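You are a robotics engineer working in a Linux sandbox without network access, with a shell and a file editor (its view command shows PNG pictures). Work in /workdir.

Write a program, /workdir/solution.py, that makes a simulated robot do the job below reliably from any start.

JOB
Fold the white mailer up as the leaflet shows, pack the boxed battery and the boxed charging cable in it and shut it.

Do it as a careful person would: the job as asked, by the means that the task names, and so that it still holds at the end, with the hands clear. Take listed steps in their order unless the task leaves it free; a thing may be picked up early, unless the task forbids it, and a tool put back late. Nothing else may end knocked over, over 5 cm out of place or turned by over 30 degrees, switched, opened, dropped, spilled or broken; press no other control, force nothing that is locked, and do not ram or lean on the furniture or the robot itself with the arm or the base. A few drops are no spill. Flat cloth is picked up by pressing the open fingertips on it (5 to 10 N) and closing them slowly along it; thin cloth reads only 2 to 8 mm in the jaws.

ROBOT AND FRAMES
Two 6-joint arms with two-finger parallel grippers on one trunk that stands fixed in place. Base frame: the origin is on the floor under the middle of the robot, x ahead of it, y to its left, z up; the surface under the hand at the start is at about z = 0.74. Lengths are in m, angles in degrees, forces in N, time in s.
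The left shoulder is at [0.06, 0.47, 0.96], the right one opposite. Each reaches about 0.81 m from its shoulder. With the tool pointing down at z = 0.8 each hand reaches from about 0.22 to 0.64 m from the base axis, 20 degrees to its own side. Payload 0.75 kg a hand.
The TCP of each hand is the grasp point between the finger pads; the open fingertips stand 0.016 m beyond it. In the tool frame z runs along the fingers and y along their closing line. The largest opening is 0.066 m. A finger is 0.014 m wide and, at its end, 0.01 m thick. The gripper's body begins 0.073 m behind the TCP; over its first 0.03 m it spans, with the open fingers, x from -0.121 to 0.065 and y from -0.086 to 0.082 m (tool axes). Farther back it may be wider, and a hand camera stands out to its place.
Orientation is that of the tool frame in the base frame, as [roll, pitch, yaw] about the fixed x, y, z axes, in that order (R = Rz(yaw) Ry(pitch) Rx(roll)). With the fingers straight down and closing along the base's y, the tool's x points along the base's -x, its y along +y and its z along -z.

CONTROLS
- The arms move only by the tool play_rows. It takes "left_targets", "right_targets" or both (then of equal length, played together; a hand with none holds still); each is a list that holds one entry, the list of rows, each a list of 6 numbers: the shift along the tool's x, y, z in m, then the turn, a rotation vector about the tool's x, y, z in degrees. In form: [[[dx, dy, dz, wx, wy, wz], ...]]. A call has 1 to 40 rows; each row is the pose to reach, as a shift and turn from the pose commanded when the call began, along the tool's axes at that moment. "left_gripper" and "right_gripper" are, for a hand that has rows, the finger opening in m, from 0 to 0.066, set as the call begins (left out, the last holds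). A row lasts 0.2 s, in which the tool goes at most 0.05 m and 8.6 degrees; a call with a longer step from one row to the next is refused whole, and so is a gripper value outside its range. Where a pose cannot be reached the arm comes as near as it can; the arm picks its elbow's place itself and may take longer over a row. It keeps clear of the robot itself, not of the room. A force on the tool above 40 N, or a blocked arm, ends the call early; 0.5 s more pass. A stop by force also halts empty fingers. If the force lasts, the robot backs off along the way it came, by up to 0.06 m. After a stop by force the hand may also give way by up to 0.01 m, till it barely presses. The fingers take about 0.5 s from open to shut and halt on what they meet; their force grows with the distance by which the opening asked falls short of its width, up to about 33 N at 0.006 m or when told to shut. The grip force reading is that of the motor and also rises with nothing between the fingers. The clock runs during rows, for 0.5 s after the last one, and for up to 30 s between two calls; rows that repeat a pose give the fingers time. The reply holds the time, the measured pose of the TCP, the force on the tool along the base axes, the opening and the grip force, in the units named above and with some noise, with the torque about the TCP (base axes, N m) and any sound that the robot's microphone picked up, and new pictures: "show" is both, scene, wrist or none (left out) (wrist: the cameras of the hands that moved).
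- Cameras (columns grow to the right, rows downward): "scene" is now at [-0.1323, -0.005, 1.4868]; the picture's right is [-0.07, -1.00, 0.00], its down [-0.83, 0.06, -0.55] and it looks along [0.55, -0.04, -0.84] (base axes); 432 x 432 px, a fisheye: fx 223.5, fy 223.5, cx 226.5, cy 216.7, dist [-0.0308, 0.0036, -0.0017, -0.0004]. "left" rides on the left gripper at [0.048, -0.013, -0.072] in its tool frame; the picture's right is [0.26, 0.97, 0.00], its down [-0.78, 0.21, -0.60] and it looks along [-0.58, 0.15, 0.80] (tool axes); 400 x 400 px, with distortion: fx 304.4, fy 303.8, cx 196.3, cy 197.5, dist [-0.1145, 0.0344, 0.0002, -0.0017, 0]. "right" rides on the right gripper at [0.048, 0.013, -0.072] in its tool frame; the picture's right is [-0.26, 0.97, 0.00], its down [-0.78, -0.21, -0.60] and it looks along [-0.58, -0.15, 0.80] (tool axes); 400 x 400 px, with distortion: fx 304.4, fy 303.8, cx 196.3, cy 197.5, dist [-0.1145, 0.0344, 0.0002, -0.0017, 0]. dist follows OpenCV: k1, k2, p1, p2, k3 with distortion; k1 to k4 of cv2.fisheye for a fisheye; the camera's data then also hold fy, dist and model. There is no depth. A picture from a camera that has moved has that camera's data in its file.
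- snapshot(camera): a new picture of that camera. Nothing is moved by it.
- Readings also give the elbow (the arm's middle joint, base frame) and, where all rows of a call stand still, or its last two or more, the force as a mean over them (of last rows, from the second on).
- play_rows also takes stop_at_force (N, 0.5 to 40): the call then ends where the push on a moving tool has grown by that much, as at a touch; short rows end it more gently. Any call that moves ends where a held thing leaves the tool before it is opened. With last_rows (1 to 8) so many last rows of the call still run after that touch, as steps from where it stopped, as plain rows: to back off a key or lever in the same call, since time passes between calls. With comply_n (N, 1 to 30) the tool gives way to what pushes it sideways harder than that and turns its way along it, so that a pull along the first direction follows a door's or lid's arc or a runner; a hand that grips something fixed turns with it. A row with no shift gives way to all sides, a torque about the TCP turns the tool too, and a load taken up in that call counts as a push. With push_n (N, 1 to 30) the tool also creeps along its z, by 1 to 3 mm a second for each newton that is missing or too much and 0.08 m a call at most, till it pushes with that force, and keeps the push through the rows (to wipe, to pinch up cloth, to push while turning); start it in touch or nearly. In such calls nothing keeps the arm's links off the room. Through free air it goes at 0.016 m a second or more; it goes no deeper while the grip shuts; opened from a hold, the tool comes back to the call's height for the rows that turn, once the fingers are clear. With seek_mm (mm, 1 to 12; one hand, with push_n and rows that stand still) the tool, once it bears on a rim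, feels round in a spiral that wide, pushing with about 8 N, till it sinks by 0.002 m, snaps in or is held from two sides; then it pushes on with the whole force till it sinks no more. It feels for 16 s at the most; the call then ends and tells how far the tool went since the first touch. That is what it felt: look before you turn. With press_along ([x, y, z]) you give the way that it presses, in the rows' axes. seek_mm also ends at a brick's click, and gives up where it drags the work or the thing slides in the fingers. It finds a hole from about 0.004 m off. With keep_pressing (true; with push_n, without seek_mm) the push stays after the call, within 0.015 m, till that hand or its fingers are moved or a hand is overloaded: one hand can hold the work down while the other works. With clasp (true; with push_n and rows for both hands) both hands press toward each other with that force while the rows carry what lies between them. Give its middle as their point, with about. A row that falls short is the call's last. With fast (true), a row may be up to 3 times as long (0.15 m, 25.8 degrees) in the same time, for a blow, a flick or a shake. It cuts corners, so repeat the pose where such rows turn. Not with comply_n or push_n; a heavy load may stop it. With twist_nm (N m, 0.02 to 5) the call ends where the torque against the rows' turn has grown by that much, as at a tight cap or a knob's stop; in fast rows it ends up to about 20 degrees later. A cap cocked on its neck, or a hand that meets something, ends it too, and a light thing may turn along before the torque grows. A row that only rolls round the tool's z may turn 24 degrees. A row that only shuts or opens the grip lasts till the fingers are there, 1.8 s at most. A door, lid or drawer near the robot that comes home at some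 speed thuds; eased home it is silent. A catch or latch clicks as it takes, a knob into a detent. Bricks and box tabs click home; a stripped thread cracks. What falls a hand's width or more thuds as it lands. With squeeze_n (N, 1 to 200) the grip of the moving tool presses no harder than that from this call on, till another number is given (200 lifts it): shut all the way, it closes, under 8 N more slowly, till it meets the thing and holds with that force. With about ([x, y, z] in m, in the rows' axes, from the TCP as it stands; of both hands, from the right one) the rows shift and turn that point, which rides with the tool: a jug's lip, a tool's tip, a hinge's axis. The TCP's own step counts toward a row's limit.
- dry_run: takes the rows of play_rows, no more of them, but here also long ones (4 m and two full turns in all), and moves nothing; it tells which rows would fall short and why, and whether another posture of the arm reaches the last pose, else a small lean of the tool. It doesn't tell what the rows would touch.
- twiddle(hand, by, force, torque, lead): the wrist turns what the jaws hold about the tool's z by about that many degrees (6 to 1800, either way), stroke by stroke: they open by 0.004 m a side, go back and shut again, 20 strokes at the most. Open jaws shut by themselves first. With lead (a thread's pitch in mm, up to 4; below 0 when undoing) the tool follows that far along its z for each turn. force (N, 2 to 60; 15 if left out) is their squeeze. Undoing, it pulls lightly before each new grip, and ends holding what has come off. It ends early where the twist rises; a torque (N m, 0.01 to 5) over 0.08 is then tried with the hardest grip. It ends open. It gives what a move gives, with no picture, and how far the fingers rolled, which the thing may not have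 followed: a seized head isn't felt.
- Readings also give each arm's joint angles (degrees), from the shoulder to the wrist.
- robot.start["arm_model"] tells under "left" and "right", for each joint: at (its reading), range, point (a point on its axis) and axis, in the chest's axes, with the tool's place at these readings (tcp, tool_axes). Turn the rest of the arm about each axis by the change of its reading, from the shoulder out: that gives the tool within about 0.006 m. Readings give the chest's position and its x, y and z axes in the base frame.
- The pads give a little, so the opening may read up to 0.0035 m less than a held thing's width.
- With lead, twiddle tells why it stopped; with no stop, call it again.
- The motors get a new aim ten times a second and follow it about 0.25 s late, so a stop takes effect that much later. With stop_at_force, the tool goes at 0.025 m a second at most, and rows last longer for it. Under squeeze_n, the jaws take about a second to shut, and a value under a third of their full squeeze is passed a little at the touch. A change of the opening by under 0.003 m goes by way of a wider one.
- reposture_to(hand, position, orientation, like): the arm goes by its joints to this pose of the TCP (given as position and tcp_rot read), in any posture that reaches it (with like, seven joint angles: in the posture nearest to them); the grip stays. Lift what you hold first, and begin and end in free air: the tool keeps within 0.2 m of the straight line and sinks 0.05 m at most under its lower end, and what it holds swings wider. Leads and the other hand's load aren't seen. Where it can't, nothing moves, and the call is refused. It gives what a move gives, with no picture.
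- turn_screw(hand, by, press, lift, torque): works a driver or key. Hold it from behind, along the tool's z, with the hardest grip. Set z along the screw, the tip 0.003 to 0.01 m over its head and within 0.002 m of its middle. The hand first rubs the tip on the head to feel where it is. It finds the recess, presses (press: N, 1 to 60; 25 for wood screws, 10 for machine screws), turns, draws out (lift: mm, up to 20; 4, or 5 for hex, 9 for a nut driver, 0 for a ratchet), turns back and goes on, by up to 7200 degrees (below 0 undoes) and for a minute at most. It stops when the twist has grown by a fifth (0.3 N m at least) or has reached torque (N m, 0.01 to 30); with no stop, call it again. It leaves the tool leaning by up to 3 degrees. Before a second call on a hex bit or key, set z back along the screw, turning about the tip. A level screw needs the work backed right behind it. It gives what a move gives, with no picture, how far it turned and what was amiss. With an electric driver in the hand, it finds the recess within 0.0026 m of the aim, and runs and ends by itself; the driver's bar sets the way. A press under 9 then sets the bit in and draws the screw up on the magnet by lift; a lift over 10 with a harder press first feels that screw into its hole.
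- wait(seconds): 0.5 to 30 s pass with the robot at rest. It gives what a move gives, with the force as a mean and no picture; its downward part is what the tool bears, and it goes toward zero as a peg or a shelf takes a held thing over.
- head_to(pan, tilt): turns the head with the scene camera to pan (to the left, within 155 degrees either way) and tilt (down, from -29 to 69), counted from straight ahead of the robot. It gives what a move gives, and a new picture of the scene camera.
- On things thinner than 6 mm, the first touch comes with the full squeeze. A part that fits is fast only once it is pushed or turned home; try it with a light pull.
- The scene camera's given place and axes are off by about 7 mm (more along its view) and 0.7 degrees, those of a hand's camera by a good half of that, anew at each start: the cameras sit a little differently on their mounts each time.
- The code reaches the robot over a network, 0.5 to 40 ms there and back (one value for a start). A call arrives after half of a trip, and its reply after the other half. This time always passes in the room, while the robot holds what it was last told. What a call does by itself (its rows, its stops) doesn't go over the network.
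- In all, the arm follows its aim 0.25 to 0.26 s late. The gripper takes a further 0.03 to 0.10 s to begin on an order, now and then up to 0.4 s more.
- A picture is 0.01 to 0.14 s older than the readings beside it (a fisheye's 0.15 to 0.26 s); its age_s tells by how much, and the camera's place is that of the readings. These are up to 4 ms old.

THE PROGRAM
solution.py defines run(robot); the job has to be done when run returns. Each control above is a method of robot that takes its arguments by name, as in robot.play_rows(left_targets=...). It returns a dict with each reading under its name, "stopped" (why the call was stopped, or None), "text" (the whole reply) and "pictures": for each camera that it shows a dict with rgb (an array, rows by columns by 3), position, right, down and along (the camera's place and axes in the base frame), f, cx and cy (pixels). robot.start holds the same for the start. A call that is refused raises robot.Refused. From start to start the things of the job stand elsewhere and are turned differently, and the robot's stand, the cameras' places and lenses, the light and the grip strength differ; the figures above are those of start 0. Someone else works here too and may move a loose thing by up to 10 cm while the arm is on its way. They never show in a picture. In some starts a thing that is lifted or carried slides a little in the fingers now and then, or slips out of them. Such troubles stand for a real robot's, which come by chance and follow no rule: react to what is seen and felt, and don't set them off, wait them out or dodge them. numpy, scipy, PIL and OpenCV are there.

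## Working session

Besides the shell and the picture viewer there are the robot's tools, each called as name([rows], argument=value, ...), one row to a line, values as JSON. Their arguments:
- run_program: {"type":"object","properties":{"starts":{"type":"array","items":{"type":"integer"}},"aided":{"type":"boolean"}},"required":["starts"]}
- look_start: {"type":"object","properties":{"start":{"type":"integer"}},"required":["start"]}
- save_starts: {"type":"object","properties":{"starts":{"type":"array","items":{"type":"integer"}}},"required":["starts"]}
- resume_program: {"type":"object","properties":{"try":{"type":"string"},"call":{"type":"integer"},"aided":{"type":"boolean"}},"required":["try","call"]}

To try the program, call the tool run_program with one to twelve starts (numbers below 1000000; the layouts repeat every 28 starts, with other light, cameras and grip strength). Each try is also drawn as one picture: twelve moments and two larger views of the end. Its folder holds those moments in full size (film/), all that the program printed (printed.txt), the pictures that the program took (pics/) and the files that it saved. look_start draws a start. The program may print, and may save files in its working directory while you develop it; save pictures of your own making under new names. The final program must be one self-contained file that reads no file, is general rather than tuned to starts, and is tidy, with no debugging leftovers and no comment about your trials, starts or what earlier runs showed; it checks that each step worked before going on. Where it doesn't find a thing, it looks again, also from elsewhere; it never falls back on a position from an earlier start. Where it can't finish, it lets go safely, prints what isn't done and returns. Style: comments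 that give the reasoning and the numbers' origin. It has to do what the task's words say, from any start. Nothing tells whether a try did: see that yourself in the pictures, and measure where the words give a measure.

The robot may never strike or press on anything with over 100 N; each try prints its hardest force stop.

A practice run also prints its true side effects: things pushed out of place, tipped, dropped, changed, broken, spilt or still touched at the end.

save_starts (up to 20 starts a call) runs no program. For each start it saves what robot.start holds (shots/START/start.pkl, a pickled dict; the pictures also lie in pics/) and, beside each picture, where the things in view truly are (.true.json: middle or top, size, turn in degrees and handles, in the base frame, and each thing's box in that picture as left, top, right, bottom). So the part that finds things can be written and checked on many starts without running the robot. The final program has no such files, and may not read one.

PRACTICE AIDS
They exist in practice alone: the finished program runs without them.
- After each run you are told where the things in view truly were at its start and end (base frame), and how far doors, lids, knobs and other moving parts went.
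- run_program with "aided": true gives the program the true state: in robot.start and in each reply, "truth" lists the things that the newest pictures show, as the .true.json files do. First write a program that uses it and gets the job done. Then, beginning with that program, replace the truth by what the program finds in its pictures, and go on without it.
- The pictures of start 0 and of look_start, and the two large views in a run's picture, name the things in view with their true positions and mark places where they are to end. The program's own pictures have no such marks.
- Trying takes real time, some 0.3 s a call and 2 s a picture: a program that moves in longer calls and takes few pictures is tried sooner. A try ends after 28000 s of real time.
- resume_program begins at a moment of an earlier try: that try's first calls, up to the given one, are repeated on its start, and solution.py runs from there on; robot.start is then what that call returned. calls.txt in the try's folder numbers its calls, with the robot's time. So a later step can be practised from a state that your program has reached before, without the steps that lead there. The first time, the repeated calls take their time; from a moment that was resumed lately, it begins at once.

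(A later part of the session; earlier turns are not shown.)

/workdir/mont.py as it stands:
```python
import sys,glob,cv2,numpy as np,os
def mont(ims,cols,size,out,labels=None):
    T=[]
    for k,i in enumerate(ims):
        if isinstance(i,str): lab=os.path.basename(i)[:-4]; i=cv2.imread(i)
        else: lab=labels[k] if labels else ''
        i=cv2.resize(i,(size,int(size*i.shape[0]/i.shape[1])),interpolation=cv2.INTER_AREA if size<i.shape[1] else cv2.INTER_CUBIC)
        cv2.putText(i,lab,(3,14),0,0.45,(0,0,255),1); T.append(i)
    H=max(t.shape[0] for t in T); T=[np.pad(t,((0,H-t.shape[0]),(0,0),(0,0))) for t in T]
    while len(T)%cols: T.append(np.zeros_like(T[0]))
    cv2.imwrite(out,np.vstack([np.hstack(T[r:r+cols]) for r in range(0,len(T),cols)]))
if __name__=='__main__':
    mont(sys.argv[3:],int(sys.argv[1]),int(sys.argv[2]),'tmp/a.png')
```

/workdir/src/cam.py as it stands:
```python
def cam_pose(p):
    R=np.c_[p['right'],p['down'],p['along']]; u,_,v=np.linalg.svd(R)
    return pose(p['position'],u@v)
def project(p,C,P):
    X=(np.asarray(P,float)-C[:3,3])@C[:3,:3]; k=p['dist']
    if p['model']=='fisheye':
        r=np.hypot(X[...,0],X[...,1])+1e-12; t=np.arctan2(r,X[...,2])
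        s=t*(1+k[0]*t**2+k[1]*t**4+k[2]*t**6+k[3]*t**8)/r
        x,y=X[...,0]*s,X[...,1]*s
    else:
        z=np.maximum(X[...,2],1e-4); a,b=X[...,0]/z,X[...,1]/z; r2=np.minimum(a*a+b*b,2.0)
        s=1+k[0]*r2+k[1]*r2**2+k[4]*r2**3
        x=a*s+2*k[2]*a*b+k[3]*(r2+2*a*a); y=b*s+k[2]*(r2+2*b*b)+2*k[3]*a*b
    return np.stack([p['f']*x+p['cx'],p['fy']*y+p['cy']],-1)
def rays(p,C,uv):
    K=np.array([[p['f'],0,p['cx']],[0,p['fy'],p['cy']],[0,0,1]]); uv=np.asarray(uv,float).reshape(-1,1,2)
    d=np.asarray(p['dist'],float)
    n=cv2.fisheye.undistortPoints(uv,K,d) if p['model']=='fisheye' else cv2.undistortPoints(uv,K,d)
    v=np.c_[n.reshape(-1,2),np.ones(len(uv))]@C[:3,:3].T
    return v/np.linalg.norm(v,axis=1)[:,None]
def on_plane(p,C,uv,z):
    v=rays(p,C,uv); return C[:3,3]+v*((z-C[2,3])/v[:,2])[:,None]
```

```bash
cd /workdir; ls; ls src runs; cat b.sh last.sh; wc -l src/*.py
```

```text
__pycache__
b.sh
last.sh
mont.py
pics
runs
shots
solution.py
src
start0
tmp
runs:
002_start1
003_start0
004_start0
004_start2
005_start2
006_start2
007_start2
008_start2
009_start2
010_start2
011_start2
012_start2

src:
arm.py
blank0.py
cal.py
cam.py
dev.py
e2.py
e3.py
e4.py
e5.py
e6.py
e7.py
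mot.py
mot0.py
util.py
#!/bin/bash
cd /workdir; cat src/arm.py src/dev.py src/cam.py src/blank0.py src/mot.py src/cal.py "$@" > solution.py; python3 -m py_compile solution.py
#!/bin/bash
cd /workdir; d=$(ls -d runs/* | tail -1); echo $d; tail -${2:-80} $d/out.txt | cut -c1-260; tail -8 $d/printed.txt | cut -c1-300
n=$(ls $d/pics/*.png 2>/dev/null| grep -v "/000_" | grep -E "${1:-left|right}" | wc -l)
[ $n -gt 0 ] && python3 mont.py ${3:-5} ${4:-320} $(ls $d/pics/*.png | grep -v "/000_" | grep -E "${1:-left|right}" | tail -${5:-15})
   56 src/arm.py
   37 src/blank0.py
   57 src/cal.py
   22 src/cam.py
   34 src/dev.py
   31 src/e2.py
   32 src/e3.py
    5 src/e4.py
   20 src/e5.py
   17 src/e6.py
   23 src/e7.py
  106 src/mot.py
   48 src/mot0.py
   24 src/util.py
  512 total
```

```bash
cd /workdir; cat src/arm.py src/dev.py src/cam.py src/blank0.py src/mot.py
```

```text
import numpy as np, pickle, cv2
from scipy.spatial.transform import Rotation as Rot
from scipy.optimize import least_squares
HANDS=('left','right')
SIDE={'left':1,'right':-1}
DOWN=np.diag([-1.,1,-1])
def Rx(a):
    c,s=np.cos(np.radians(a)),np.sin(np.radians(a)); return np.array([[1,0,0],[0,c,-s],[0,s,c]])
def Ry(a):
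    c,s=np.cos(np.radians(a)),np.sin(np.radians(a)); return np.array([[c,0,s],[0,1,0],[-s,0,c]])
def Rz(a):
    c,s=np.cos(np.radians(a)),np.sin(np.radians(a)); return np.array([[c,-s,0],[s,c,0],[0,0,1]])
def unit(v):
    v=np.asarray(v,float); return v/np.linalg.norm(v)
def pose(p,R):
    T=np.eye(4); T[:3,:3]=R; T[:3,3]=p; return T
def inv(T):
    return pose(-T[:3,:3].T@T[:3,3],T[:3,:3].T)
def shoulder(h): return np.array([0.06,0.47*SIDE[h],0.96])
UP=np.array([0.06,0,0.3]); FORE=0.3; HAND=0.2
def fk(h,q):
    m=-SIDE[h]
    R=Rz(m*q[0])@Ry(q[1]); p=shoulder(h)+R@UP
    R=R@Ry(q[2]); p=p+R[:,2]*FORE
    R=R@Rz(m*q[3])@Ry(q[4])@Rz(m*q[5])
    return pose(p+R[:,2]*HAND,R)
QLO=np.array([-175,-104,2,-175,-105,-175.]); QHI=np.array([175,70,178,175,126,175.])
def ik(h,T,near=None):
    m=-SIDE[h]
    w=T[:3,3]-T[:3,2]*HAND-shoulder(h)
    az=np.degrees(np.arctan2(w[1],w[0])); r=np.hypot(w[0],w[1]); d=np.linalg.norm(w)
    a=np.linalg.norm(UP); off=np.degrees(np.arctan2(UP[0],UP[2]))
    c=(d*d-a*a-FORE**2)/(2*a*FORE)
    if abs(c)>1: return None
    bend=np.arccos(c)
    q1=np.degrees(np.arctan2(r,w[2])-np.arctan2(FORE*np.sin(bend),a+FORE*np.cos(bend)))-off
    q2=np.degrees(bend)+off
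    M=(Rz(az)@Ry(q1+q2)).T@T[:3,:3]
    b=np.degrees(np.arccos(np.clip(M[2,2],-1,1)))
    a4=np.degrees(np.arctan2(M[1,2],M[0,2])); a6=np.degrees(np.arctan2(M[2,1],-M[2,0]))
    wrap=lambda x:(x+180)%360-180
    sols=[np.array([m*az,q1,q2,m*a4,b,m*a6]),np.array([m*az,q1,q2,wrap(m*a4+180),-b,wrap(m*a6+180)])]
    if near is None: return sols[0]
    return min(sols,key=lambda s:np.abs(s-near).sum())
def read_pose(r,h):
    return pose(r[h+'_position'],Rot.from_euler('xyz',r[h+'_tcp_rot'],degrees=True).as_matrix())
def read_q(r,h):
    return np.delete(np.array(r[h+'_joint angles'],float),2)
def between(A,B,s):
    w=Rot.from_matrix(A[:3,:3].T@B[:3,:3]).as_rotvec()
    return pose(A[:3,3]+(B[:3,3]-A[:3,3])*s,A[:3,:3]@Rot.from_rotvec(w*s).as_matrix())
def gap(A,B):
    return np.linalg.norm(A[:3,3]-B[:3,3]),np.degrees(Rot.from_matrix(A[:3,:3].T@B[:3,:3]).magnitude())
def row(A,B):
    D=inv(A)@B
    return [float(x) for x in np.r_[D[:3,3],Rot.from_matrix(D[:3,:3]).as_rotvec(degrees=True)]]
import os,copy
LOG=[]; OUT=[]
def say(*a):
    np.set_printoptions(precision=1,suppress=True,linewidth=200)
    OUT.append(' '.join(str(x) for x in a)); open('out.txt','a').write(OUT[-1]+'\n')
def ckpt(job,name):
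    rb=job.rig.robot; job.rig.robot=None
    pickle.dump(job,open(f'ck_{name}.pkl','wb')) if 0 else pickle.dump(flat(job),open(f'ck_{name}.pkl','wb'))
    job.rig.robot=rb; say('CKPT',name,'call',job.rig.n)
def flat(o):
    if type(o).__name__ in CLS: return ('@obj',type(o).__name__,flat(o.__dict__))
    if isinstance(o,dict): return {k:flat(v) for k,v in o.items()}
    if isinstance(o,list): return [flat(v) for v in o]
    return o
CLS=('Job','Rig','Arm','Mailer','Eyes','View')
def unflat(o):
    if isinstance(o,tuple) and len(o)==3 and isinstance(o[0],str) and o[0]=='@obj':
        x=object.__new__(globals()[o[1]]); x.__dict__.update(unflat(o[2])); return x
    if isinstance(o,dict): return {k:unflat(v) for k,v in o.items()}
    if isinstance(o,list): return [unflat(v) for v in o]
    return o
def restore(robot,path):
    job=unflat(pickle.load(open(path,'rb'))); job.rig.robot=robot
    say('restored',path,'t',job.rig.last['time_s'],robot.start.get('time_s'))
    return job
def dump(): pickle.dump(LOG,open('log.pkl','wb'))
TRUTH={}
def truth(job,show=True):
    r=job.rig.call('snapshot',camera='scene')
    t={x['name'].replace('white mailer ',''):x for x in r.get('truth',[])}; TRUTH.update(t)
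    short=lambda n:''.join(w[0] for w in n.split())
    m=t.get('white mailer',{})
    if show: say('  T',job.rig.n,m.get('centre'),m.get('yaw'),m.get('tilt'),' '.join(f"{short(n)}={x['now']:.0f}" for n,x in sorted(t.items()) if 'now' in x and (abs(x['now'])>0.6)))
    return t
def cam_pose(p):
    R=np.c_[p['right'],p['down'],p['along']]; u,_,v=np.linalg.svd(R)
    return pose(p['position'],u@v)
def project(p,C,P):
    X=(np.asarray(P,float)-C[:3,3])@C[:3,:3]; k=p['dist']
    if p['model']=='fisheye':
        r=np.hypot(X[...,0],X[...,1])+1e-12; t=np.arctan2(r,X[...,2])
        s=t*(1+k[0]*t**2+k[1]*t**4+k[2]*t**6+k[3]*t**8)/r
        x,y=X[...,0]*s,X[...,1]*s
    else:
        z=np.maximum(X[...,2],1e-4); a,b=X[...,0]/z,X[...,1]/z; r2=np.minimum(a*a+b*b,2.0)
        s=1+k[0]*r2+k[1]*r2**2+k[4]*r2**3
        x=a*s+2*k[2]*a*b+k[3]*(r2+2*a*a); y=b*s+k[2]*(r2+2*b*b)+2*k[3]*a*b
    return np.stack([p['f']*x+p['cx'],p['fy']*y+p['cy']],-1)
def rays(p,C,uv):
    K=np.array([[p['f'],0,p['cx']],[0,p['fy'],p['cy']],[0,0,1]]); uv=np.asarray(uv,float).reshape(-1,1,2)
    d=np.asarray(p['dist'],float)
    n=cv2.fisheye.undistortPoints(uv,K,d) if p['model']=='fisheye' else cv2.undistortPoints(uv,K,d)
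    v=np.c_[n.reshape(-1,2),np.ones(len(uv))]@C[:3,:3].T
    return v/np.linalg.norm(v,axis=1)[:,None]
def on_plane(p,C,uv,z):
    v=rays(p,C,uv); return C[:3,3]+v*((z-C[2,3])/v[:,2])[:,None]
HALF=np.array([(11,-111.6),(88.4,-111.6),(88.4,-110.3),(112.5,-108.8),(137,-94.8),(137,-58.5),(137,-54.8),(148.8,-54.8),(149,-51.8),(210,-48.8),(210,-38),(211.5,-38),(211.5,-19),(210,-19),(210,19),(211.5,19),(211.5,38),(210,38),(210,48.8),(149,51.8),(148.8,54.8),(137,54.8),(137,58.5),(137,94.8),(112.5,108.8),(97,109.8),(100,119.5),(108,126),(117,136.5),(131.3,158),(131.3,195),(82.3,212.5),(79.3,216),(79.3,248),(73.5,262.7),(70,265),(60,268.5),(0,268.5)],float)
def outline_pts(H,step=5):
    P=[];N=[]
    for m in (1,-1):
        for a,b in zip(H,H[1:]):
            L=np.linalg.norm(b-a)
            if L<12 or a[1]==248: continue
            d=(b-a)/L
            for t in np.arange(3,L-2,step):
                P.append((a+d*t)*[m,1]); N.append(np.array([d[1],-d[0]])*[m,1])
    return np.c_[P,np.zeros(len(P))]/1000,np.c_[N,np.zeros(len(P))]
def sample(img,uv):
    uv=np.asarray(uv,np.float32); sh=uv.shape[:-1]
    m=uv.reshape(-1,sh[-1],2) if len(sh)>1 else uv[None]
    out=cv2.remap(img,m[...,0],m[...,1],cv2.INTER_LINEAR,borderMode=cv2.BORDER_CONSTANT,borderValue=0)
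    return out.reshape(sh+img.shape[2:])
def twist(x): return pose(x[:3],Rot.from_rotvec(x[3:6]).as_matrix())
def find_edges(p,C,P,N,reach):
    rgb=p['rgb'].astype(np.float32); blue=cv2.GaussianBlur(rgb[...,2],(0,0),0.8)
    uv=project(p,C,P); tn=project(p,C,P+np.cross([0,0,1],N)*0.002)-uv; n=project(p,C,P+N*0.002)-uv
    nn=np.c_[tn[:,1],-tn[:,0]]; nn/=np.linalg.norm(nn,axis=1)[:,None]+1e-9; nn*=np.sign((nn*n).sum(1))[:,None]
    s=np.arange(-reach-1,reach+1.1,0.5)
    v=sample(blue,uv[:,None]+nn[:,None]*s[None,:,None])
    g=v[:,:-4]-v[:,4:]; s=s[2:-2]
    k=np.clip(g.argmax(1),1,len(s)-2); i=np.arange(len(k))
    a,b,c=g[i,k-1],g[i,k],g[i,k+1]; off=s[k]+0.25*np.clip((a-c)/np.minimum(a-2*b+c,-1e-6),-2,2)
    e=uv+nn*off[:,None]
    ci,co=sample(rgb,e-nn*3)+1,sample(rgb,e+nn*3)+1
    ok=(b>8)&(co[:,0]>0.55*ci[:,0])&(co[:,2]/co[:,0]<0.85*ci[:,2]/ci[:,0])&(ci[:,2]/ci[:,0]>0.72)&(e>4).all(1)&(e<len(rgb)-5).all(1)&(((P-C[:3,3])@C[:3,2])>0.03)
    return ok,e,nn
def fit_cam(p,C0,P,N):
    x=np.zeros(6); C=C0
    for reach in (30,20,10,5,3):
        ok,e,nn=find_edges(p,C,P,N,reach)
        f=lambda x:np.r_[((project(p,C0@twist(x),P[ok])-e[ok])*nn[ok]).sum(1),x[:3]/0.01*reach/10,x[3:]/0.05*reach/10]
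        x=least_squares(f,x,loss='soft_l1' if reach>10 else 'cauchy',f_scale=reach/6,x_scale=0.01).x; C=C0@twist(x)
    return C,ok,e,nn,np.median(abs(f(x)))
TIP=pose([0,0,0.016],np.eye(3))
STIFF=np.array([80,130,220,20,50,10.])*np.pi/180
def droop(q):
    s=np.sin(np.radians(q[1]+11.3))
    return np.array([0.0,0.72+1.1*s,0.38,0,0,0]),np.array([0.19,0.8+0.55*s,0.47,0.27,0.24,0.25])
def jac(h,q):
    p=(fk(h,q)@TIP)[:3,3]
    return np.array([(fk(h,q+0.01*e)@TIP)[:3,3]-p for e in np.eye(6)]).T/np.radians(0.01)
def cam_in_tool(h):
    m=SIDE[h]
    return pose([0.048,-0.013*m,-0.072],Rz(90-14.8*m)@Rx(-36.55))
def okq(q,m=0): return q is not None and q[2]>18+m and q[1]<68 and 12+m<q[4]<123-m and abs(q[5])<170-m and abs(q[3])<150
class Unreachable(Exception): pass
class Arm:
    def __init__(s,h):
        s.h=h; s.offs=np.zeros(6); s.mount=np.zeros(6); s.bias=np.zeros(6); s.push=np.zeros(3); s.grip=0.066
    def aim(s): return fk(s.h,s.q+s.offs)@TIP
    def joints(s,T,near=None):
        q=ik(s.h,T@inv(TIP),s.q+s.offs if near is None else near)
        return None if q is None else q-s.offs
class Rig:
    def __init__(s,robot):
        s.robot=robot; s.arm={h:Arm(h) for h in HANDS}; s.r=robot.start; s.n=0; s.heard=[]
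    def call(s,name,**kw):
        s.r=getattr(s.robot,name)(**kw); s.n+=1
        LOG.append(dict(n=s.n,name=name,r=s.r,arm={h:dict(a.__dict__) for h,a in s.arm.items()}))
        extra=[l for l in s.r['text'].split('\n') if not l.startswith(('left_','right_','time','chest','head','taken','stops so far')) and 'joints allow' not in l]
        if extra or s.r['stopped']: say('call',s.n,s.r['stopped'],extra)
        if 'left_position' in s.r: s.last=s.r
        if s.r['stopped']: raise RuntimeError('stopped')
        return s.r
    def read(s,h):
        return ik(h,read_pose(s.last,h),read_q(s.last,h))
    def tip(s,h): return fk(h,s.read(h)+s.arm[h].offs)@TIP
    def sync(s,h,p,R=DOWN):
        s.call('reposture_to',hand=h,position=[float(x) for x in p],orientation=[float(x) for x in Rot.from_matrix(R).as_euler('xyz',degrees=True)])
        a=s.arm[h]; a.cmd=pose(p,R); a.q=s.read(h); a.qe=a.q; a.bias=np.zeros(6); a.push=np.zeros(3)
        sag,fr=droop(a.q); a.lag=np.clip((ik(h,a.cmd,a.q)+sag-a.q)/fr,-1,1)
    def play(s,qs,hold=1,grip={},push={},**kw):
        m=max(len(v) for v in qs.values()); n=m+hold
        for i0 in range(0,n,40):
            args={}
            for h,path in qs.items():
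                a=s.arm[h]; rows=[]; prev=a.cmd
                for i in range(i0,min(n,i0+40)):
                    q=path[min(i,len(path)-1)]
                    if h in push:
                        F=np.array(push[h],float); a.push=F if F.ndim==1 else F[min(i,len(F)-1)]
                    a.bias=a.bias*np.exp(-np.abs(q-a.q)/2.0); a.q=q
                    qe=q+a.bias+(jac(h,q).T@a.push/STIFF if a.push.any() else 0)
                    a.lag=np.clip(a.lag+(qe-a.qe)/0.1,-1,1); a.qe=qe
                    sag,fr=droop(q); T=fk(h,qe-sag+fr*a.lag)
                    d,w=gap(prev,T)
                    if d>0.048 or w>8.4: T=between(prev,T,min(0.048/d,8.4/max(w,1e-6)))
                    rows.append(row(a.cmd,T)); prev=T
                a.cmd=T; args[h+'_targets']=[rows]
                if h in grip and i0==0: args[h+'_gripper']=a.grip=grip[h]
            k=dict(kw)
            if i0+40<n: k.pop('show',None)
            s.call('play_rows',**args,**k)
        return s.r
    def swing(s,tg,**kw):
        tg={h:(T if T.ndim==1 else s.arm[h].joints(T)) for h,T in tg.items()}
        n=1
        for h,q in tg.items():
            if not okq(q): raise Unreachable((h,q))
            q0=s.arm[h].q; P=[fk(h,q0+(q-q0)*t) for t in np.linspace(0,1,11)]
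            g=np.array([gap(a,b) for a,b in zip(P,P[1:])]).max(0)*10
            n=max(n,int(np.ceil(max(g[0]/0.035,g[1]/7))))
        t=np.r_[np.arange(1,n+1)/(n+0.3),1]
        kw.setdefault('push',{h:[0,0,0] for h in tg})
        return s.play({h:[s.arm[h].q+(q-s.arm[h].q)*x for x in t] for h,q in tg.items()},**kw)
    def move(s,tg,v=0.015,w=6,push={},**kw):
        tg={h:([T] if isinstance(T,np.ndarray) and T.ndim==2 else list(T)) for h,T in tg.items()}
        at={h:s.arm[h].aim() for h in tg}; qs={h:[] for h in tg}; Fs={h:[] for h in push}
        F0={h:s.arm[h].push for h in push}
        for k in range(max(len(x) for x in tg.values())):
            to={h:x[min(k,len(x)-1)] for h,x in tg.items()}
            g=np.array([gap(at[h],to[h]) for h in tg]).max(0); n=int(max(1,np.ceil(g[0]/v-0.01),np.ceil(g[1]/w-0.01)))
            for h in tg:
                for i in range(n):
                    q=s.arm[h].joints(between(at[h],to[h],(i+1)/n),qs[h][-1] if qs[h] else None)
                    if not okq(q): raise Unreachable((h,k,i,q))
                    qs[h].append(q)
                if h in push:
                    F=np.array(push[h],float); F=F if F.ndim==1 else F[min(k,len(F)-1)]
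                    Fs[h]+=[F if np.ndim(push[h])==1 else F0[h]+(F-F0[h])*(i+1)/n for i in range(n)]; F0[h]=F
            at=to
        return s.play(qs,push=Fs,**kw)
    def settle(s,*hands,tol=0.001,tries=3):
        for _ in range(tries):
            off=[h for h in hands if gap(s.tip(h),s.arm[h].aim())[0]>tol]
            if not off: break
            for h in off:
                a=s.arm[h]; e=a.q-s.read(h); a.bias=a.bias+np.where(abs(e)>0.06,e,0)*0.8
            s.play({h:[s.arm[h].q] for h in off},hold=0)
    def camera(s,h,r=None,offs=None,mount=None):
        r=r or s.r; a=s.arm[h]
        q=ik(h,read_pose(r,h),read_q(r,h))
        return hand_camera(h,q,a.offs,a.mount)
def hand_camera(h,q,offs,mount):
    return fk(h,q+offs)@cam_in_tool(h)@twist(mount)
def twist(x): return pose(x[:3],Rot.from_rotvec(x[3:6]).as_matrix())
def cam_look(h,eye,at,roll):
    z=unit(np.array(at)-eye); x=unit(np.cross(z,[0.01,0.02,1])); y=np.cross(z,x)
    return pose(eye,np.c_[x,y,z]@Rz(roll)@Rx(-7))@inv(cam_in_tool(h))@TIP
```

```bash
cd /workdir; cat src/cal.py src/util.py; ls -t src/e*.py | head -3; cat $(ls -t src/e*.py | head -1)
```

```text
TABLE=0.74; CARD=0.0016
def box_pose(x): return pose([x[0],x[1],TABLE+CARD/2],Rz(x[2]))
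def find_blank(p,C):
    res=0.004; X,Y=np.meshgrid(np.arange(0.0,0.85,res),np.arange(-0.55,0.55,res),indexing='ij')
    im=sample(p['rgb'].astype(np.float32),project(p,C,np.stack([X,Y,X*0+TABLE],-1)))+1
    ratio=im[...,2]/im[...,0]; core=(X>0.25)&(X<0.55)&(abs(Y)<0.35)
    lit=im[...,0]>0.55*np.percentile(im[core][:,0],70)
    wood,white=np.percentile(ratio[core&lit],[25,85])
    score=(np.clip((ratio-(wood+white)/2)/(white-wood)*3,-1,1)*lit*(ratio<white+0.2)).astype(np.float32)
    best=(-1,)
    for yaw in np.arange(-180,180,3):
        n=72; O=np.r_[HALF,HALF[::-1]*[-1,1]]/1000@Rz(yaw)[:2,:2].T
        mid=Rz(yaw)[:2,:2]@[0,0.06]
        t=np.zeros((2*n+1,2*n+1),np.uint8); cv2.fillPoly(t,[np.round(((O-mid)[:,::-1]/res+n)*16).astype(np.int32)],1,shift=4)
        ring=cv2.dilate(t,np.ones((11,11)))-t; rim=t-cv2.erode(t,np.ones((11,11)))
        k=(rim/rim.sum()+0.5*t/t.sum()-1.5*ring/ring.sum()).astype(np.float32)/3
        m=cv2.filter2D(score,-1,k,borderType=cv2.BORDER_CONSTANT); i=np.unravel_index(m.argmax(),m.shape)
        if m[i]>best[0]: best=(m[i],np.array([X[i]-mid[0],Y[i]-mid[1],yaw]))
    return best
PARK={h:pose([0.30,0.40*SIDE[h],1.0],DOWN) for h in HANDS}
def survey_views(h,B,n=6):
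    rng=np.random.default_rng(3); cand=[]
    while len(cand)<60:
        at=(B@[rng.uniform(-0.1,0.03)*SIDE[h],rng.uniform(-0.02,0.12),0,1])[:3]
        eye=at+[rng.uniform(-0.15,0.15),rng.uniform(-0.17,0.17),rng.uniform(0.2,0.33)]
        T=cam_look(h,eye,at,rng.uniform(0,360)); q=ik(h,T@inv(TIP))
        if okq(q,6) and T[2,3]>0.85 and T[2,2]<-0.55 and 0.25<T[0,3]<0.5 and abs(q[3])<60 and eye[0]>0.22: cand.append(q)
    cand=np.array(cand); pick=[cand[0]]; w=np.array([3,2,2,2,2,1])
    while len(pick)<n: pick.append(cand[np.argmax(np.min([np.linalg.norm((cand-p)*w,axis=1) for p in pick],0))])
    return sorted(pick,key=lambda q:q[5])
class Job:
    def __init__(s,robot): s.rig=Rig(robot)
    def calibrate(s):
        g=s.rig; P,N=outline_pts(HALF)
        for h in HANDS: g.sync(h,PARK[h][:3,3])
        sp=g.call('head_to',pan=0,tilt=56)['pictures']['scene']
        sc,x0=find_blank(sp,cam_pose(sp)); say('blank',round(sc,2),x0*[1000,1000,1])
        B=box_pose(x0); shots=[]
        for h in HANDS:
            for q in survey_views(h,B):
                r=g.swing({h:q},hold=1,show='wrist'); p=r['pictures'][h]; qr=g.read(h)
                C,ok,e,nn,res=fit_cam(p,inv(B)@g.camera(h),P,N)
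                if res<0.5 and ok.sum()>50: shots.append((h,qr,p,P[ok],e[ok],nn[ok]))
                else: say('bad view',h,res,ok.sum())
            g.swing({h:PARK[h]})
        U=np.r_[np.ones(6),np.ones(3)*0.001,np.ones(3)*np.radians(1)]; sig=np.r_[np.ones(6)*1.5,3,3,5,0.4,0.4,0.4]
        def f(x):
            Bi=inv(box_pose(x0+x[24:]*[0.001,0.001,1])); out=[x[:24]/np.r_[sig,sig]*1.5]
            for h,q,p,Pk,e,nn in shots:
                y=x[:24].reshape(2,12)[HANDS.index(h)]*U
                out.append(((project(p,Bi@hand_camera(h,q,y[:6],y[6:]),Pk)-e)*nn).sum(1))
            return np.concatenate(out)
        o=least_squares(f,np.zeros(27),loss='soft_l1',f_scale=0.7)
        for i,h in enumerate(HANDS):
            y=o.x[12*i:12*i+12]; g.arm[h].offs=y[:6]; g.arm[h].mount=(y*U)[6:]; say(h,y)
        s.box=x0+o.x[24:]*[0.001,0.001,1]; s.B=box_pose(s.box)
        say('box',s.box*[1000,1000,1],'res',np.median(abs(o.fun)).round(2))
def tool(az,el,roll=0):
    """Fingers point to azimuth az (box frame), el below level; roll 0: jaws close in the upright plane."""
    return Rz(az)@Ry(90+el)@Rz(90+roll)
def at(J,p,R,finger=0):
    """Tip pose in the world; p in mm, box frame, z above the table. finger: offset of the working tip along tool y."""
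    return pose([J.box[0],J.box[1],TABLE],Rz(J.box[2]))@pose(np.array(p,float)/1000,R)@pose([0,-finger/1000,0],np.eye(3))
def where(J,h,finger=0):
    return (inv(at(J,[0,0,0],np.eye(3)))@J.rig.tip(h)@[0,finger/1000,0,1])[:3]*1000
def vec(J,F): return Rz(J.box[2])@np.array(F,float)
def atp(J,p,R,pt=(0,0,0)):
    """Tip pose that puts the tool point pt (mm from the tip's middle) at p."""
    return at(J,p,R)@pose(-np.array(pt,float)/1000,np.eye(3))
def wherep(J,h,pt=(0,0,0)):
    return (inv(at(J,[0,0,0],np.eye(3)))@J.rig.tip(h)@np.r_[np.array(pt)/1000,1])[:3]*1000
def touch(J,h,p,R,pt):
    g=J.rig; p=np.array(p,float)
    g.move({h:atp(J,p+[0,0,7],R,pt)})
    g.move({h:atp(J,p+[0,0,-6],R,pt)},v=0.003)
    z=wherep(J,h,pt)[2]; say('touch',wherep(J,h,pt)); return z
def axes(z,y):
    z=unit(z); y=unit(np.array(y,float)-z*(z@y)); return np.c_[np.cross(y,z),y,z]
def low_corner(R,lead,w=0):
    c=np.array([(a*7,b*(10+w/2),0) for a in (-1,1) for b in (-1,1)],float); W=c@R.T
    return c[np.argmax(W@np.array(lead)*0.5-W[:,2])]
src/e7.py
src/e5.py
src/e6.py
def run(robot):
    try:
        J=restore(robot,'/workdir/runs/011_start2/ck_lift.pkl'); g=J.rig; J.box=J.box+[0.003,0.001,-1]
        RL=Rx(-4)@axes([0.3,0,-1],[0,1,0]); pt=low_corner(RL,[0,1,0]); z=-2
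        def mv(y,zz,v=0.006,t=True,**k):
            g.move({'left':atp(J,[-55,y,zz+z],RL,pt)},v=v,**k)
            if t: say(np.array([y,zz]),wherep(J,'left',pt)-[0,0,z]); truth(J)
        def pol(a,r,dz=0,**k): mv(-53.6-r*np.cos(np.radians(a)),r*np.sin(np.radians(a))-dz,**k)
        mv(-122,25,t=0); mv(-122,1,t=0)
        mv(-109,1,v=0.003)
        for a,r in ((20,54),(35,54),(50,52),(62,50)): pol(a,r,9)
        mv(-70,30)
        mv(-115,10)
        for a in (90,110,125,140,160):
            mv(-90,15,t=0)
            mv(-65,25,t=0)
            if a>125: mv(-45,38,t=0)
            pol(a,42); 
            mv(-65,30,t=0)
            mv(-100,15)
        g.call('wait',seconds=20); truth(J)
        ckpt(J,'lift')
    finally: dump()
```

```bash
cd /workdir; ls start0 start0/pics shots/2; python3 - <<'E'
import json,glob
f=glob.glob('shots/2/**/*scene*.true.json',recursive=True)
print(f)
d=json.load(open(f[0]))
for x in (d if isinstance(d,list) else d['things']): print(json.dumps(x)[:600])
E
```

```text
shots/2:
pics
start.pkl

start0:
pics

start0/pics:
000_left.json
000_left.png
000_right.json
000_right.png
000_scene.json
000_scene.png
['shots/2/pics/000_scene.true.json']
{"name": "white mailer", "centre": [0.365, 0.01, 0.741], "size": [0.181, 0.107, 0.002], "yaw": -100.0, "tilt": 0, "foot_top_z": [0.74, 0.742], "box": [172, 189, 219, 213]}
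{"name": "boxed battery", "centre": [0.45, -0.31, 0.748], "size": [0.052, 0.084, 0.016], "yaw": -30.0, "tilt": 0, "foot_top_z": [0.74, 0.756], "box": [256, 164, 278, 179]}
{"name": "white mailer inside", "top": [0.369, 0.009, 0.742], "size": [0.142, 0.081], "yaw": -100.0}
{"name": "boxed charging cable", "centre": [0.344, 0.289, 0.749], "size": [0.046, 0.08, 0.018], "yaw": 66.0, "tilt": 0, "foot_top_z": [0.74, 0.758], "box": [118, 207, 136, 228]}
{"name": "white mailer left front ear", "centre": [0.304, 0.134, 0.741], "handles": [[0.311, 0.151, 0.741]], "moves": "turns", "axis": [0.99, -0.17, 0.0], "pivot": [0.298, 0.111, 0.741], "now": -0.0, "shut_open": [90.0, 0.0], "box": [158, 214, 172, 227]}
{"name": "white mailer left outer wall", "centre": [0.385, 0.128, 0.741], "moves": "turns", "axis": [0.99, -0.17, 0.0], "pivot": [0.381, 0.099, 0.741], "now": -0.0, "shut_open": [90.0, 0.0], "box": [157, 191, 175, 214]}
{"name": "white mailer left wall top", "centre": [0.391, 0.159, 0.741], "moves": "turns", "axis": [0.99, -0.17, 0.0], "pivot": [0.39, 0.157, 0.741], "now": 0.0, "shut_open": [90.0, 0.0]}
{"name": "white mailer left inner wall", "centre": [0.396, 0.189, 0.741], "handles": [[0.399, 0.21, 0.741]], "moves": "turns", "axis": [0.99, -0.17, 0.0], "pivot": [0.391, 0.161, 0.741], "now": 0.0, "shut_open": [90.0, 0.0], "box": [143, 191, 160, 213]}
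{"name": "white mailer front wall", "centre": [0.284, 0.024, 0.741], "moves": "turns", "axis": [0.17, 0.99, 0.0], "pivot": [0.313, 0.019, 0.741], "now": 0.0, "shut_open": [90.0, 0.0], "box": [171, 211, 219, 227]}
{"name": "white mailer left back ear", "centre": [0.464, 0.107, 0.741], "handles": [[0.463, 0.125, 0.741]], "moves": "turns", "axis": [0.99, -0.17, 0.0], "pivot": [0.462, 0.083, 0.741], "now": 0.0, "shut_open": [90.0, 0.0], "box": [163, 179, 176, 191]}
{"name": "white mailer back wall", "centre": [0.447, -0.004, 0.741], "moves": "turns", "axis": [-0.17, -0.99, 0.0], "pivot": [0.418, 0.001, 0.741], "now": -0.0, "shut_open": [90.0, 0.0], "box": [175, 177, 219, 191]}
{"name": "white mailer left lid wing", "centre": [0.546, 0.085, 0.741], "handles": [[0.56, 0.103, 0.741]], "moves": "turns", "axis": [0.99, -0.17, 0.0], "pivot": [0.54, 0.064, 0.741], "now": 0.0, "shut_open": [90.0, 0.0], "box": [167, 163, 179, 179]}
{"name": "white mailer right front ear", "centre": [0.267, -0.087, 0.741], "handles": [[0.268, -0.105, 0.741]], "moves": "turns", "axis": [-0.99, 0.17, 0.0], "pivot": [0.269, -0.063, 0.741], "now": -0.0, "shut_open": [90.0, 0.0], "box": [219, 211, 232, 225]}
{"name": "white mailer right outer wall", "centre": [0.345, -0.108, 0.741], "moves": "turns", "axis": [-0.99, 0.17, 0.0], "pivot": [0.35, -0.08, 0.741], "now": -0.0, "shut_open": [90.0, 0.0], "box": [219, 188, 234, 211]}
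{"name": "white mailer right inner wall", "centre": [0.335, -0.17, 0.741], "handles": [[0.332, -0.19, 0.741]], "moves": "turns", "axis": [-0.99, 0.17, 0.0], "pivot": [0.34, -0.142, 0.741], "now": 0.0, "shut_open": [90.0, 0.0], "box": [234, 189, 250, 210]}
{"name": "white mailer right wall top", "centre": [0.34, -0.139, 0.741], "moves": "turns", "axis": [-0.99, 0.17, 0.0], "pivot": [0.341, -0.137, 0.741], "now": 0.0, "shut_open": [90.0, 0.0]}
```

View /workdir/start0/pics/000_scene.png

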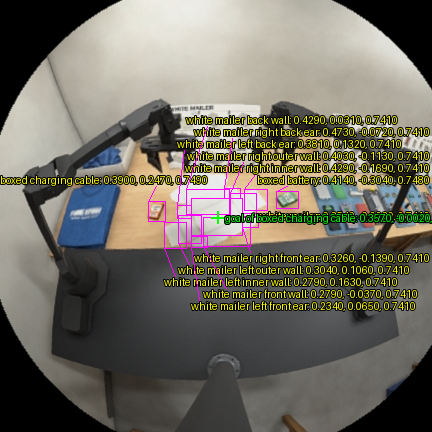

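```bash
cd /workdir; ls -t tmp | head -40; cat runs/012_start2/out.txt | cut -c1-200 | head -70; ls runs/012_start2 runs/012_start2/film
```

```text
a.png
t.py
an8.py
an7.py
D.pkl
an6.py
mean.pkl
an5.py
an4.py
an3.py
an2.py
m3.png
m2.png
m1.png
m0.png
restored /workdir/runs/011_start2/ck_lift.pkl t 152.8 152.8
[-109    1] [ -55.3 -110.3    1.4]
  T 86 [0.368, 0.011, 0.741] -101.0 0 fw=4
[-104.3    9.5] [ -55.8 -108.3    8.2]
  T 88 [0.368, 0.011, 0.741] -101.0 0 fw=11
[-97.8  22. ] [ -57.1 -103.8   18.8]
  T 90 [0.369, 0.011, 0.741] -102.0 0 fw=22
[-87.   30.8] [-57.6 -95.5  27.2]
  T 92 [0.371, 0.01, 0.741] -102.0 0 fw=32
[-77.1  35.1] [-56.8 -86.1  33.8]
  T 94 [0.373, 0.01, 0.741] -103.0 0 fw=42
[-70  30] [-55.1 -81.2  30.9]
  T 96 [0.377, 0.008, 0.741] -105.0 0 fw=41
[-115   10] [ -53.8 -114.8   12.2]
  T 98 [0.378, 0.008, 0.741] -105.0 0 fw=18
[-53.6  42. ] [-56.4 -55.1  45.2]
  T 102 [0.389, 0.005, 0.741] -111.0 0 fw=56
[-100   15] [-53.7 -99.2  17.1]
  T 105 [0.389, 0.005, 0.741] -111.0 0 fw=25
[-39.2  39.5] [-51.9 -44.2  42.4]
  T 109 [0.394, 0.003, 0.741] -114.0 0 
[-100   15] [-54.1 -99.3  16.7]
  T 112 [0.394, 0.003, 0.741] -114.0 0 fw=29
[-29.5  34.4] [-52.  -32.1  36.3]
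  T 116 [0.397, 0.002, 0.741] -116.0 0 fw=72
[-100   15] [-53.9 -99.1  16.9]
  T 119 [0.397, 0.002, 0.741] -116.0 0 fw=34
[-21.4  27. ] [-52.7 -22.4  30. ]
  T 124 [0.397, 0.002, 0.741] -116.0 0 fw=80
[-100   15] [-54.2 -99.7  16.2]
  T 127 [0.397, 0.002, 0.741] -116.0 0 fw=38
[-14.1  14.4] [-49.2 -11.1  28.7]
  T 132 [0.397, 0.002, 0.741] -116.0 0 fw=92
[-100   15] [-53.8 -98.9  17.4]
  T 135 [0.397, 0.002, 0.741] -116.0 0 fw=45
  T 137 [0.397, 0.002, 0.741] -116.0 0 fw=45
CKPT lift call 137
runs/012_start2:
calls.txt
ck_lift.pkl
film
film.png
log.pkl
out.txt
pics
printed.txt
solution.py

runs/012_start2/film:
00_70s.png
01_88s.png
02_104s.png
03_125s.png
04_153s.png
05_160s.png
06_162s.png
07_171s.png
08_183s.png
09_198s.png
10_214s.png
11_234s.png
```

```bash
cd /workdir; ls pics | head; cat tmp/t.py | head -30; cat src/e5.py; cat runs/011_start2/out.txt | cut -c1-200 | head -60
```

```text
exec(open('solution.py').read())
np.set_printoptions(precision=1,suppress=True,linewidth=200)
class J: box=[0.365,0.01,-100]
print(tool(0,45).round(2))
for r in (0,180):
  for p in ([-225,0,0],[-90,0,40],[-50,0,20]): print(r,p,ik('left',at(J,p,tool(0,45,r))@inv(TIP)))
for r in (0,90,180,270): print(ik('right',at(J,[30,0,0],tool(170,55,r))@inv(TIP)))
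def run(robot):
    try:
        J=restore(robot,'/workdir/runs/006_start2/ck_cal.pkl'); g=J.rig
        RH=tool(170,75,0); RL=tool(0,94,180); pt=np.array([0,10,0.])
        if (RL@pt)[0]<0: pt=-pt
        g.swing({'right':at(J,[70,0,60],RH),'left':atp(J,[-222,0,60],RL,pt)},grip={'right':0,'left':0})
        g.move({'right':at(J,[70,0,8],RH)})
        g.move({'right':at(J,[70,0,0],RH)},v=0.003,push={'right':[0,0,-8]})
        z=touch(J,'left',[-222,0,0],RL,pt)
        g.move({'left':atp(J,[-222,0,z-1],RL,pt)})
        for x in (-214,-210,-206,-202):
            g.move({'left':atp(J,[x,0,z-1],RL,pt)},v=0.003,show='wrist' if x in(-202,) else 'none')
            say(x,wherep(J,'left',pt),g.r['left_wrist_force'])
        truth(J)
        for a in (8,16,30,45,60):
            p=[-202+80*(1-np.cos(np.radians(a))),0,z+80*np.sin(np.radians(a))]
            g.move({'left':atp(J,p,RL,pt)},v=0.005,show='wrist')
            say(np.array(p),wherep(J,'left',pt),g.r['left_wrist_force']); truth(J)
        ckpt(J,'lift')
    finally: dump()
restored /workdir/runs/006_start2/ck_cal.pkl t 69.9 71.0
[[-1.   0.   0.3]
 [-0.   1.  -0.1]
 [-0.3 -0.1 -1. ]] [ 7. 10.  0.] [ 57.2  31.7 109.1  29.5  32.4 -62.2]
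touch [ -55.7 -122.6   -2. ]
[-105   -1] [ -55.  -109.7   -0.1]
  T 26 [0.365, 0.01, 0.741] -100.0 0 
[-104.8    9. ] [ -55.8 -108.7    7. ]
  T 28 [0.366, 0.01, 0.741] -100.0 0 fw=7
[-102.5   17.8] [ -56.4 -106.3   14.9]
  T 30 [0.367, 0.01, 0.741] -100.0 0 fw=14
[-96.2  29.8] [ -57.  -100.4   26.8]
  T 32 [0.368, 0.01, 0.741] -101.0 0 fw=27
[-85.7  38.3] [-54.6 -85.1  39.5]
  T 34 [0.368, 0.01, 0.741] -101.0 0 fw=8
[-74.3  38.8] [-55.  -73.4  40. ]
  T 36 [0.368, 0.01, 0.741] -101.0 0 fw=8
[-67.3  37.6] [-55.  -66.6  38.2]
  T 38 [0.368, 0.01, 0.741] -101.0 0 fw=8
[-120   15] [ -52.8 -119.6   17.6]
  T 40 [0.368, 0.01, 0.741] -101.0 0 fw=8
[-90  20] [-54.6 -89.8  20.8]
  T 42 [0.368, 0.01, 0.741] -101.0 0 fw=8
[-65  35] [-55.3 -63.9  36.3]
  T 44 [0.368, 0.01, 0.741] -101.0 0 fw=8
[-53.6  45. ] [-56.  -54.   44.4]
  T 46 [0.368, 0.01, 0.741] -101.0 0 fw=8
[-70  35] [-54.1 -69.6  36.9]
  T 48 [0.368, 0.01, 0.741] -101.0 0 fw=8
[-110   25] [ -53.9 -109.    26.8]
  T 50 [0.368, 0.01, 0.741] -101.0 0 fw=8
[-90  20] [-55.5 -89.4  20.9]
  T 52 [0.368, 0.01, 0.741] -101.0 0 fw=8
[-65  35] [-55.7 -64.2  36.1]
  T 54 [0.368, 0.011, 0.741] -101.0 0 fw=8
[-38.2  42.3] [-56.4 -37.2  43.3]
  T 56 [0.368, 0.011, 0.741] -101.0 0 fw=8
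[-70  35] [-53.4 -69.6  36.7]
  T 58 [0.368, 0.011, 0.741] -101.0 0 fw=8
[-110   25] [ -53.4 -109.    26.9]
  T 60 [0.368, 0.011, 0.741] -101.0 0 fw=8
[-90  20] [-54.4 -89.4  21.4]
  T 62 [0.368, 0.011, 0.741] -101.0 0 fw=8
[-65  35] [-55.9 -64.   36.2]
  T 64 [0.368, 0.011, 0.741] -101.0 0 fw=8
[-27.8  36.9] [-55.6 -26.5  37.9]
  T 66 [0.368, 0.011, 0.741] -101.0 0 fw=8
[-70  35] [-54.4 -69.2  36.2]
  T 68 [0.368, 0.011, 0.741] -101.0 0 fw=8
[-110   25] [ -54.2 -109.8   26.7]
  T 70 [0.368, 0.011, 0.741] -101.0 0 fw=8
[-90  20] [-54.8 -89.   21.3]
  T 72 [0.368, 0.011, 0.741] -101.0 0 fw=8
[-65  35] [-55.9 -64.5  35.9]
  T 74 [0.368, 0.011, 0.741] -101.0 0 fw=8
[-19.1  28.9] [-55.7 -18.3  30.1]
  T 76 [0.368, 0.011, 0.741] -101.0 0 fw=8
[-70  35] [-53.5 -69.5  37. ]
  T 78 [0.368, 0.011, 0.741] -101.0 0 fw=8
[-110   25] [ -53.9 -108.7   27.2]
```

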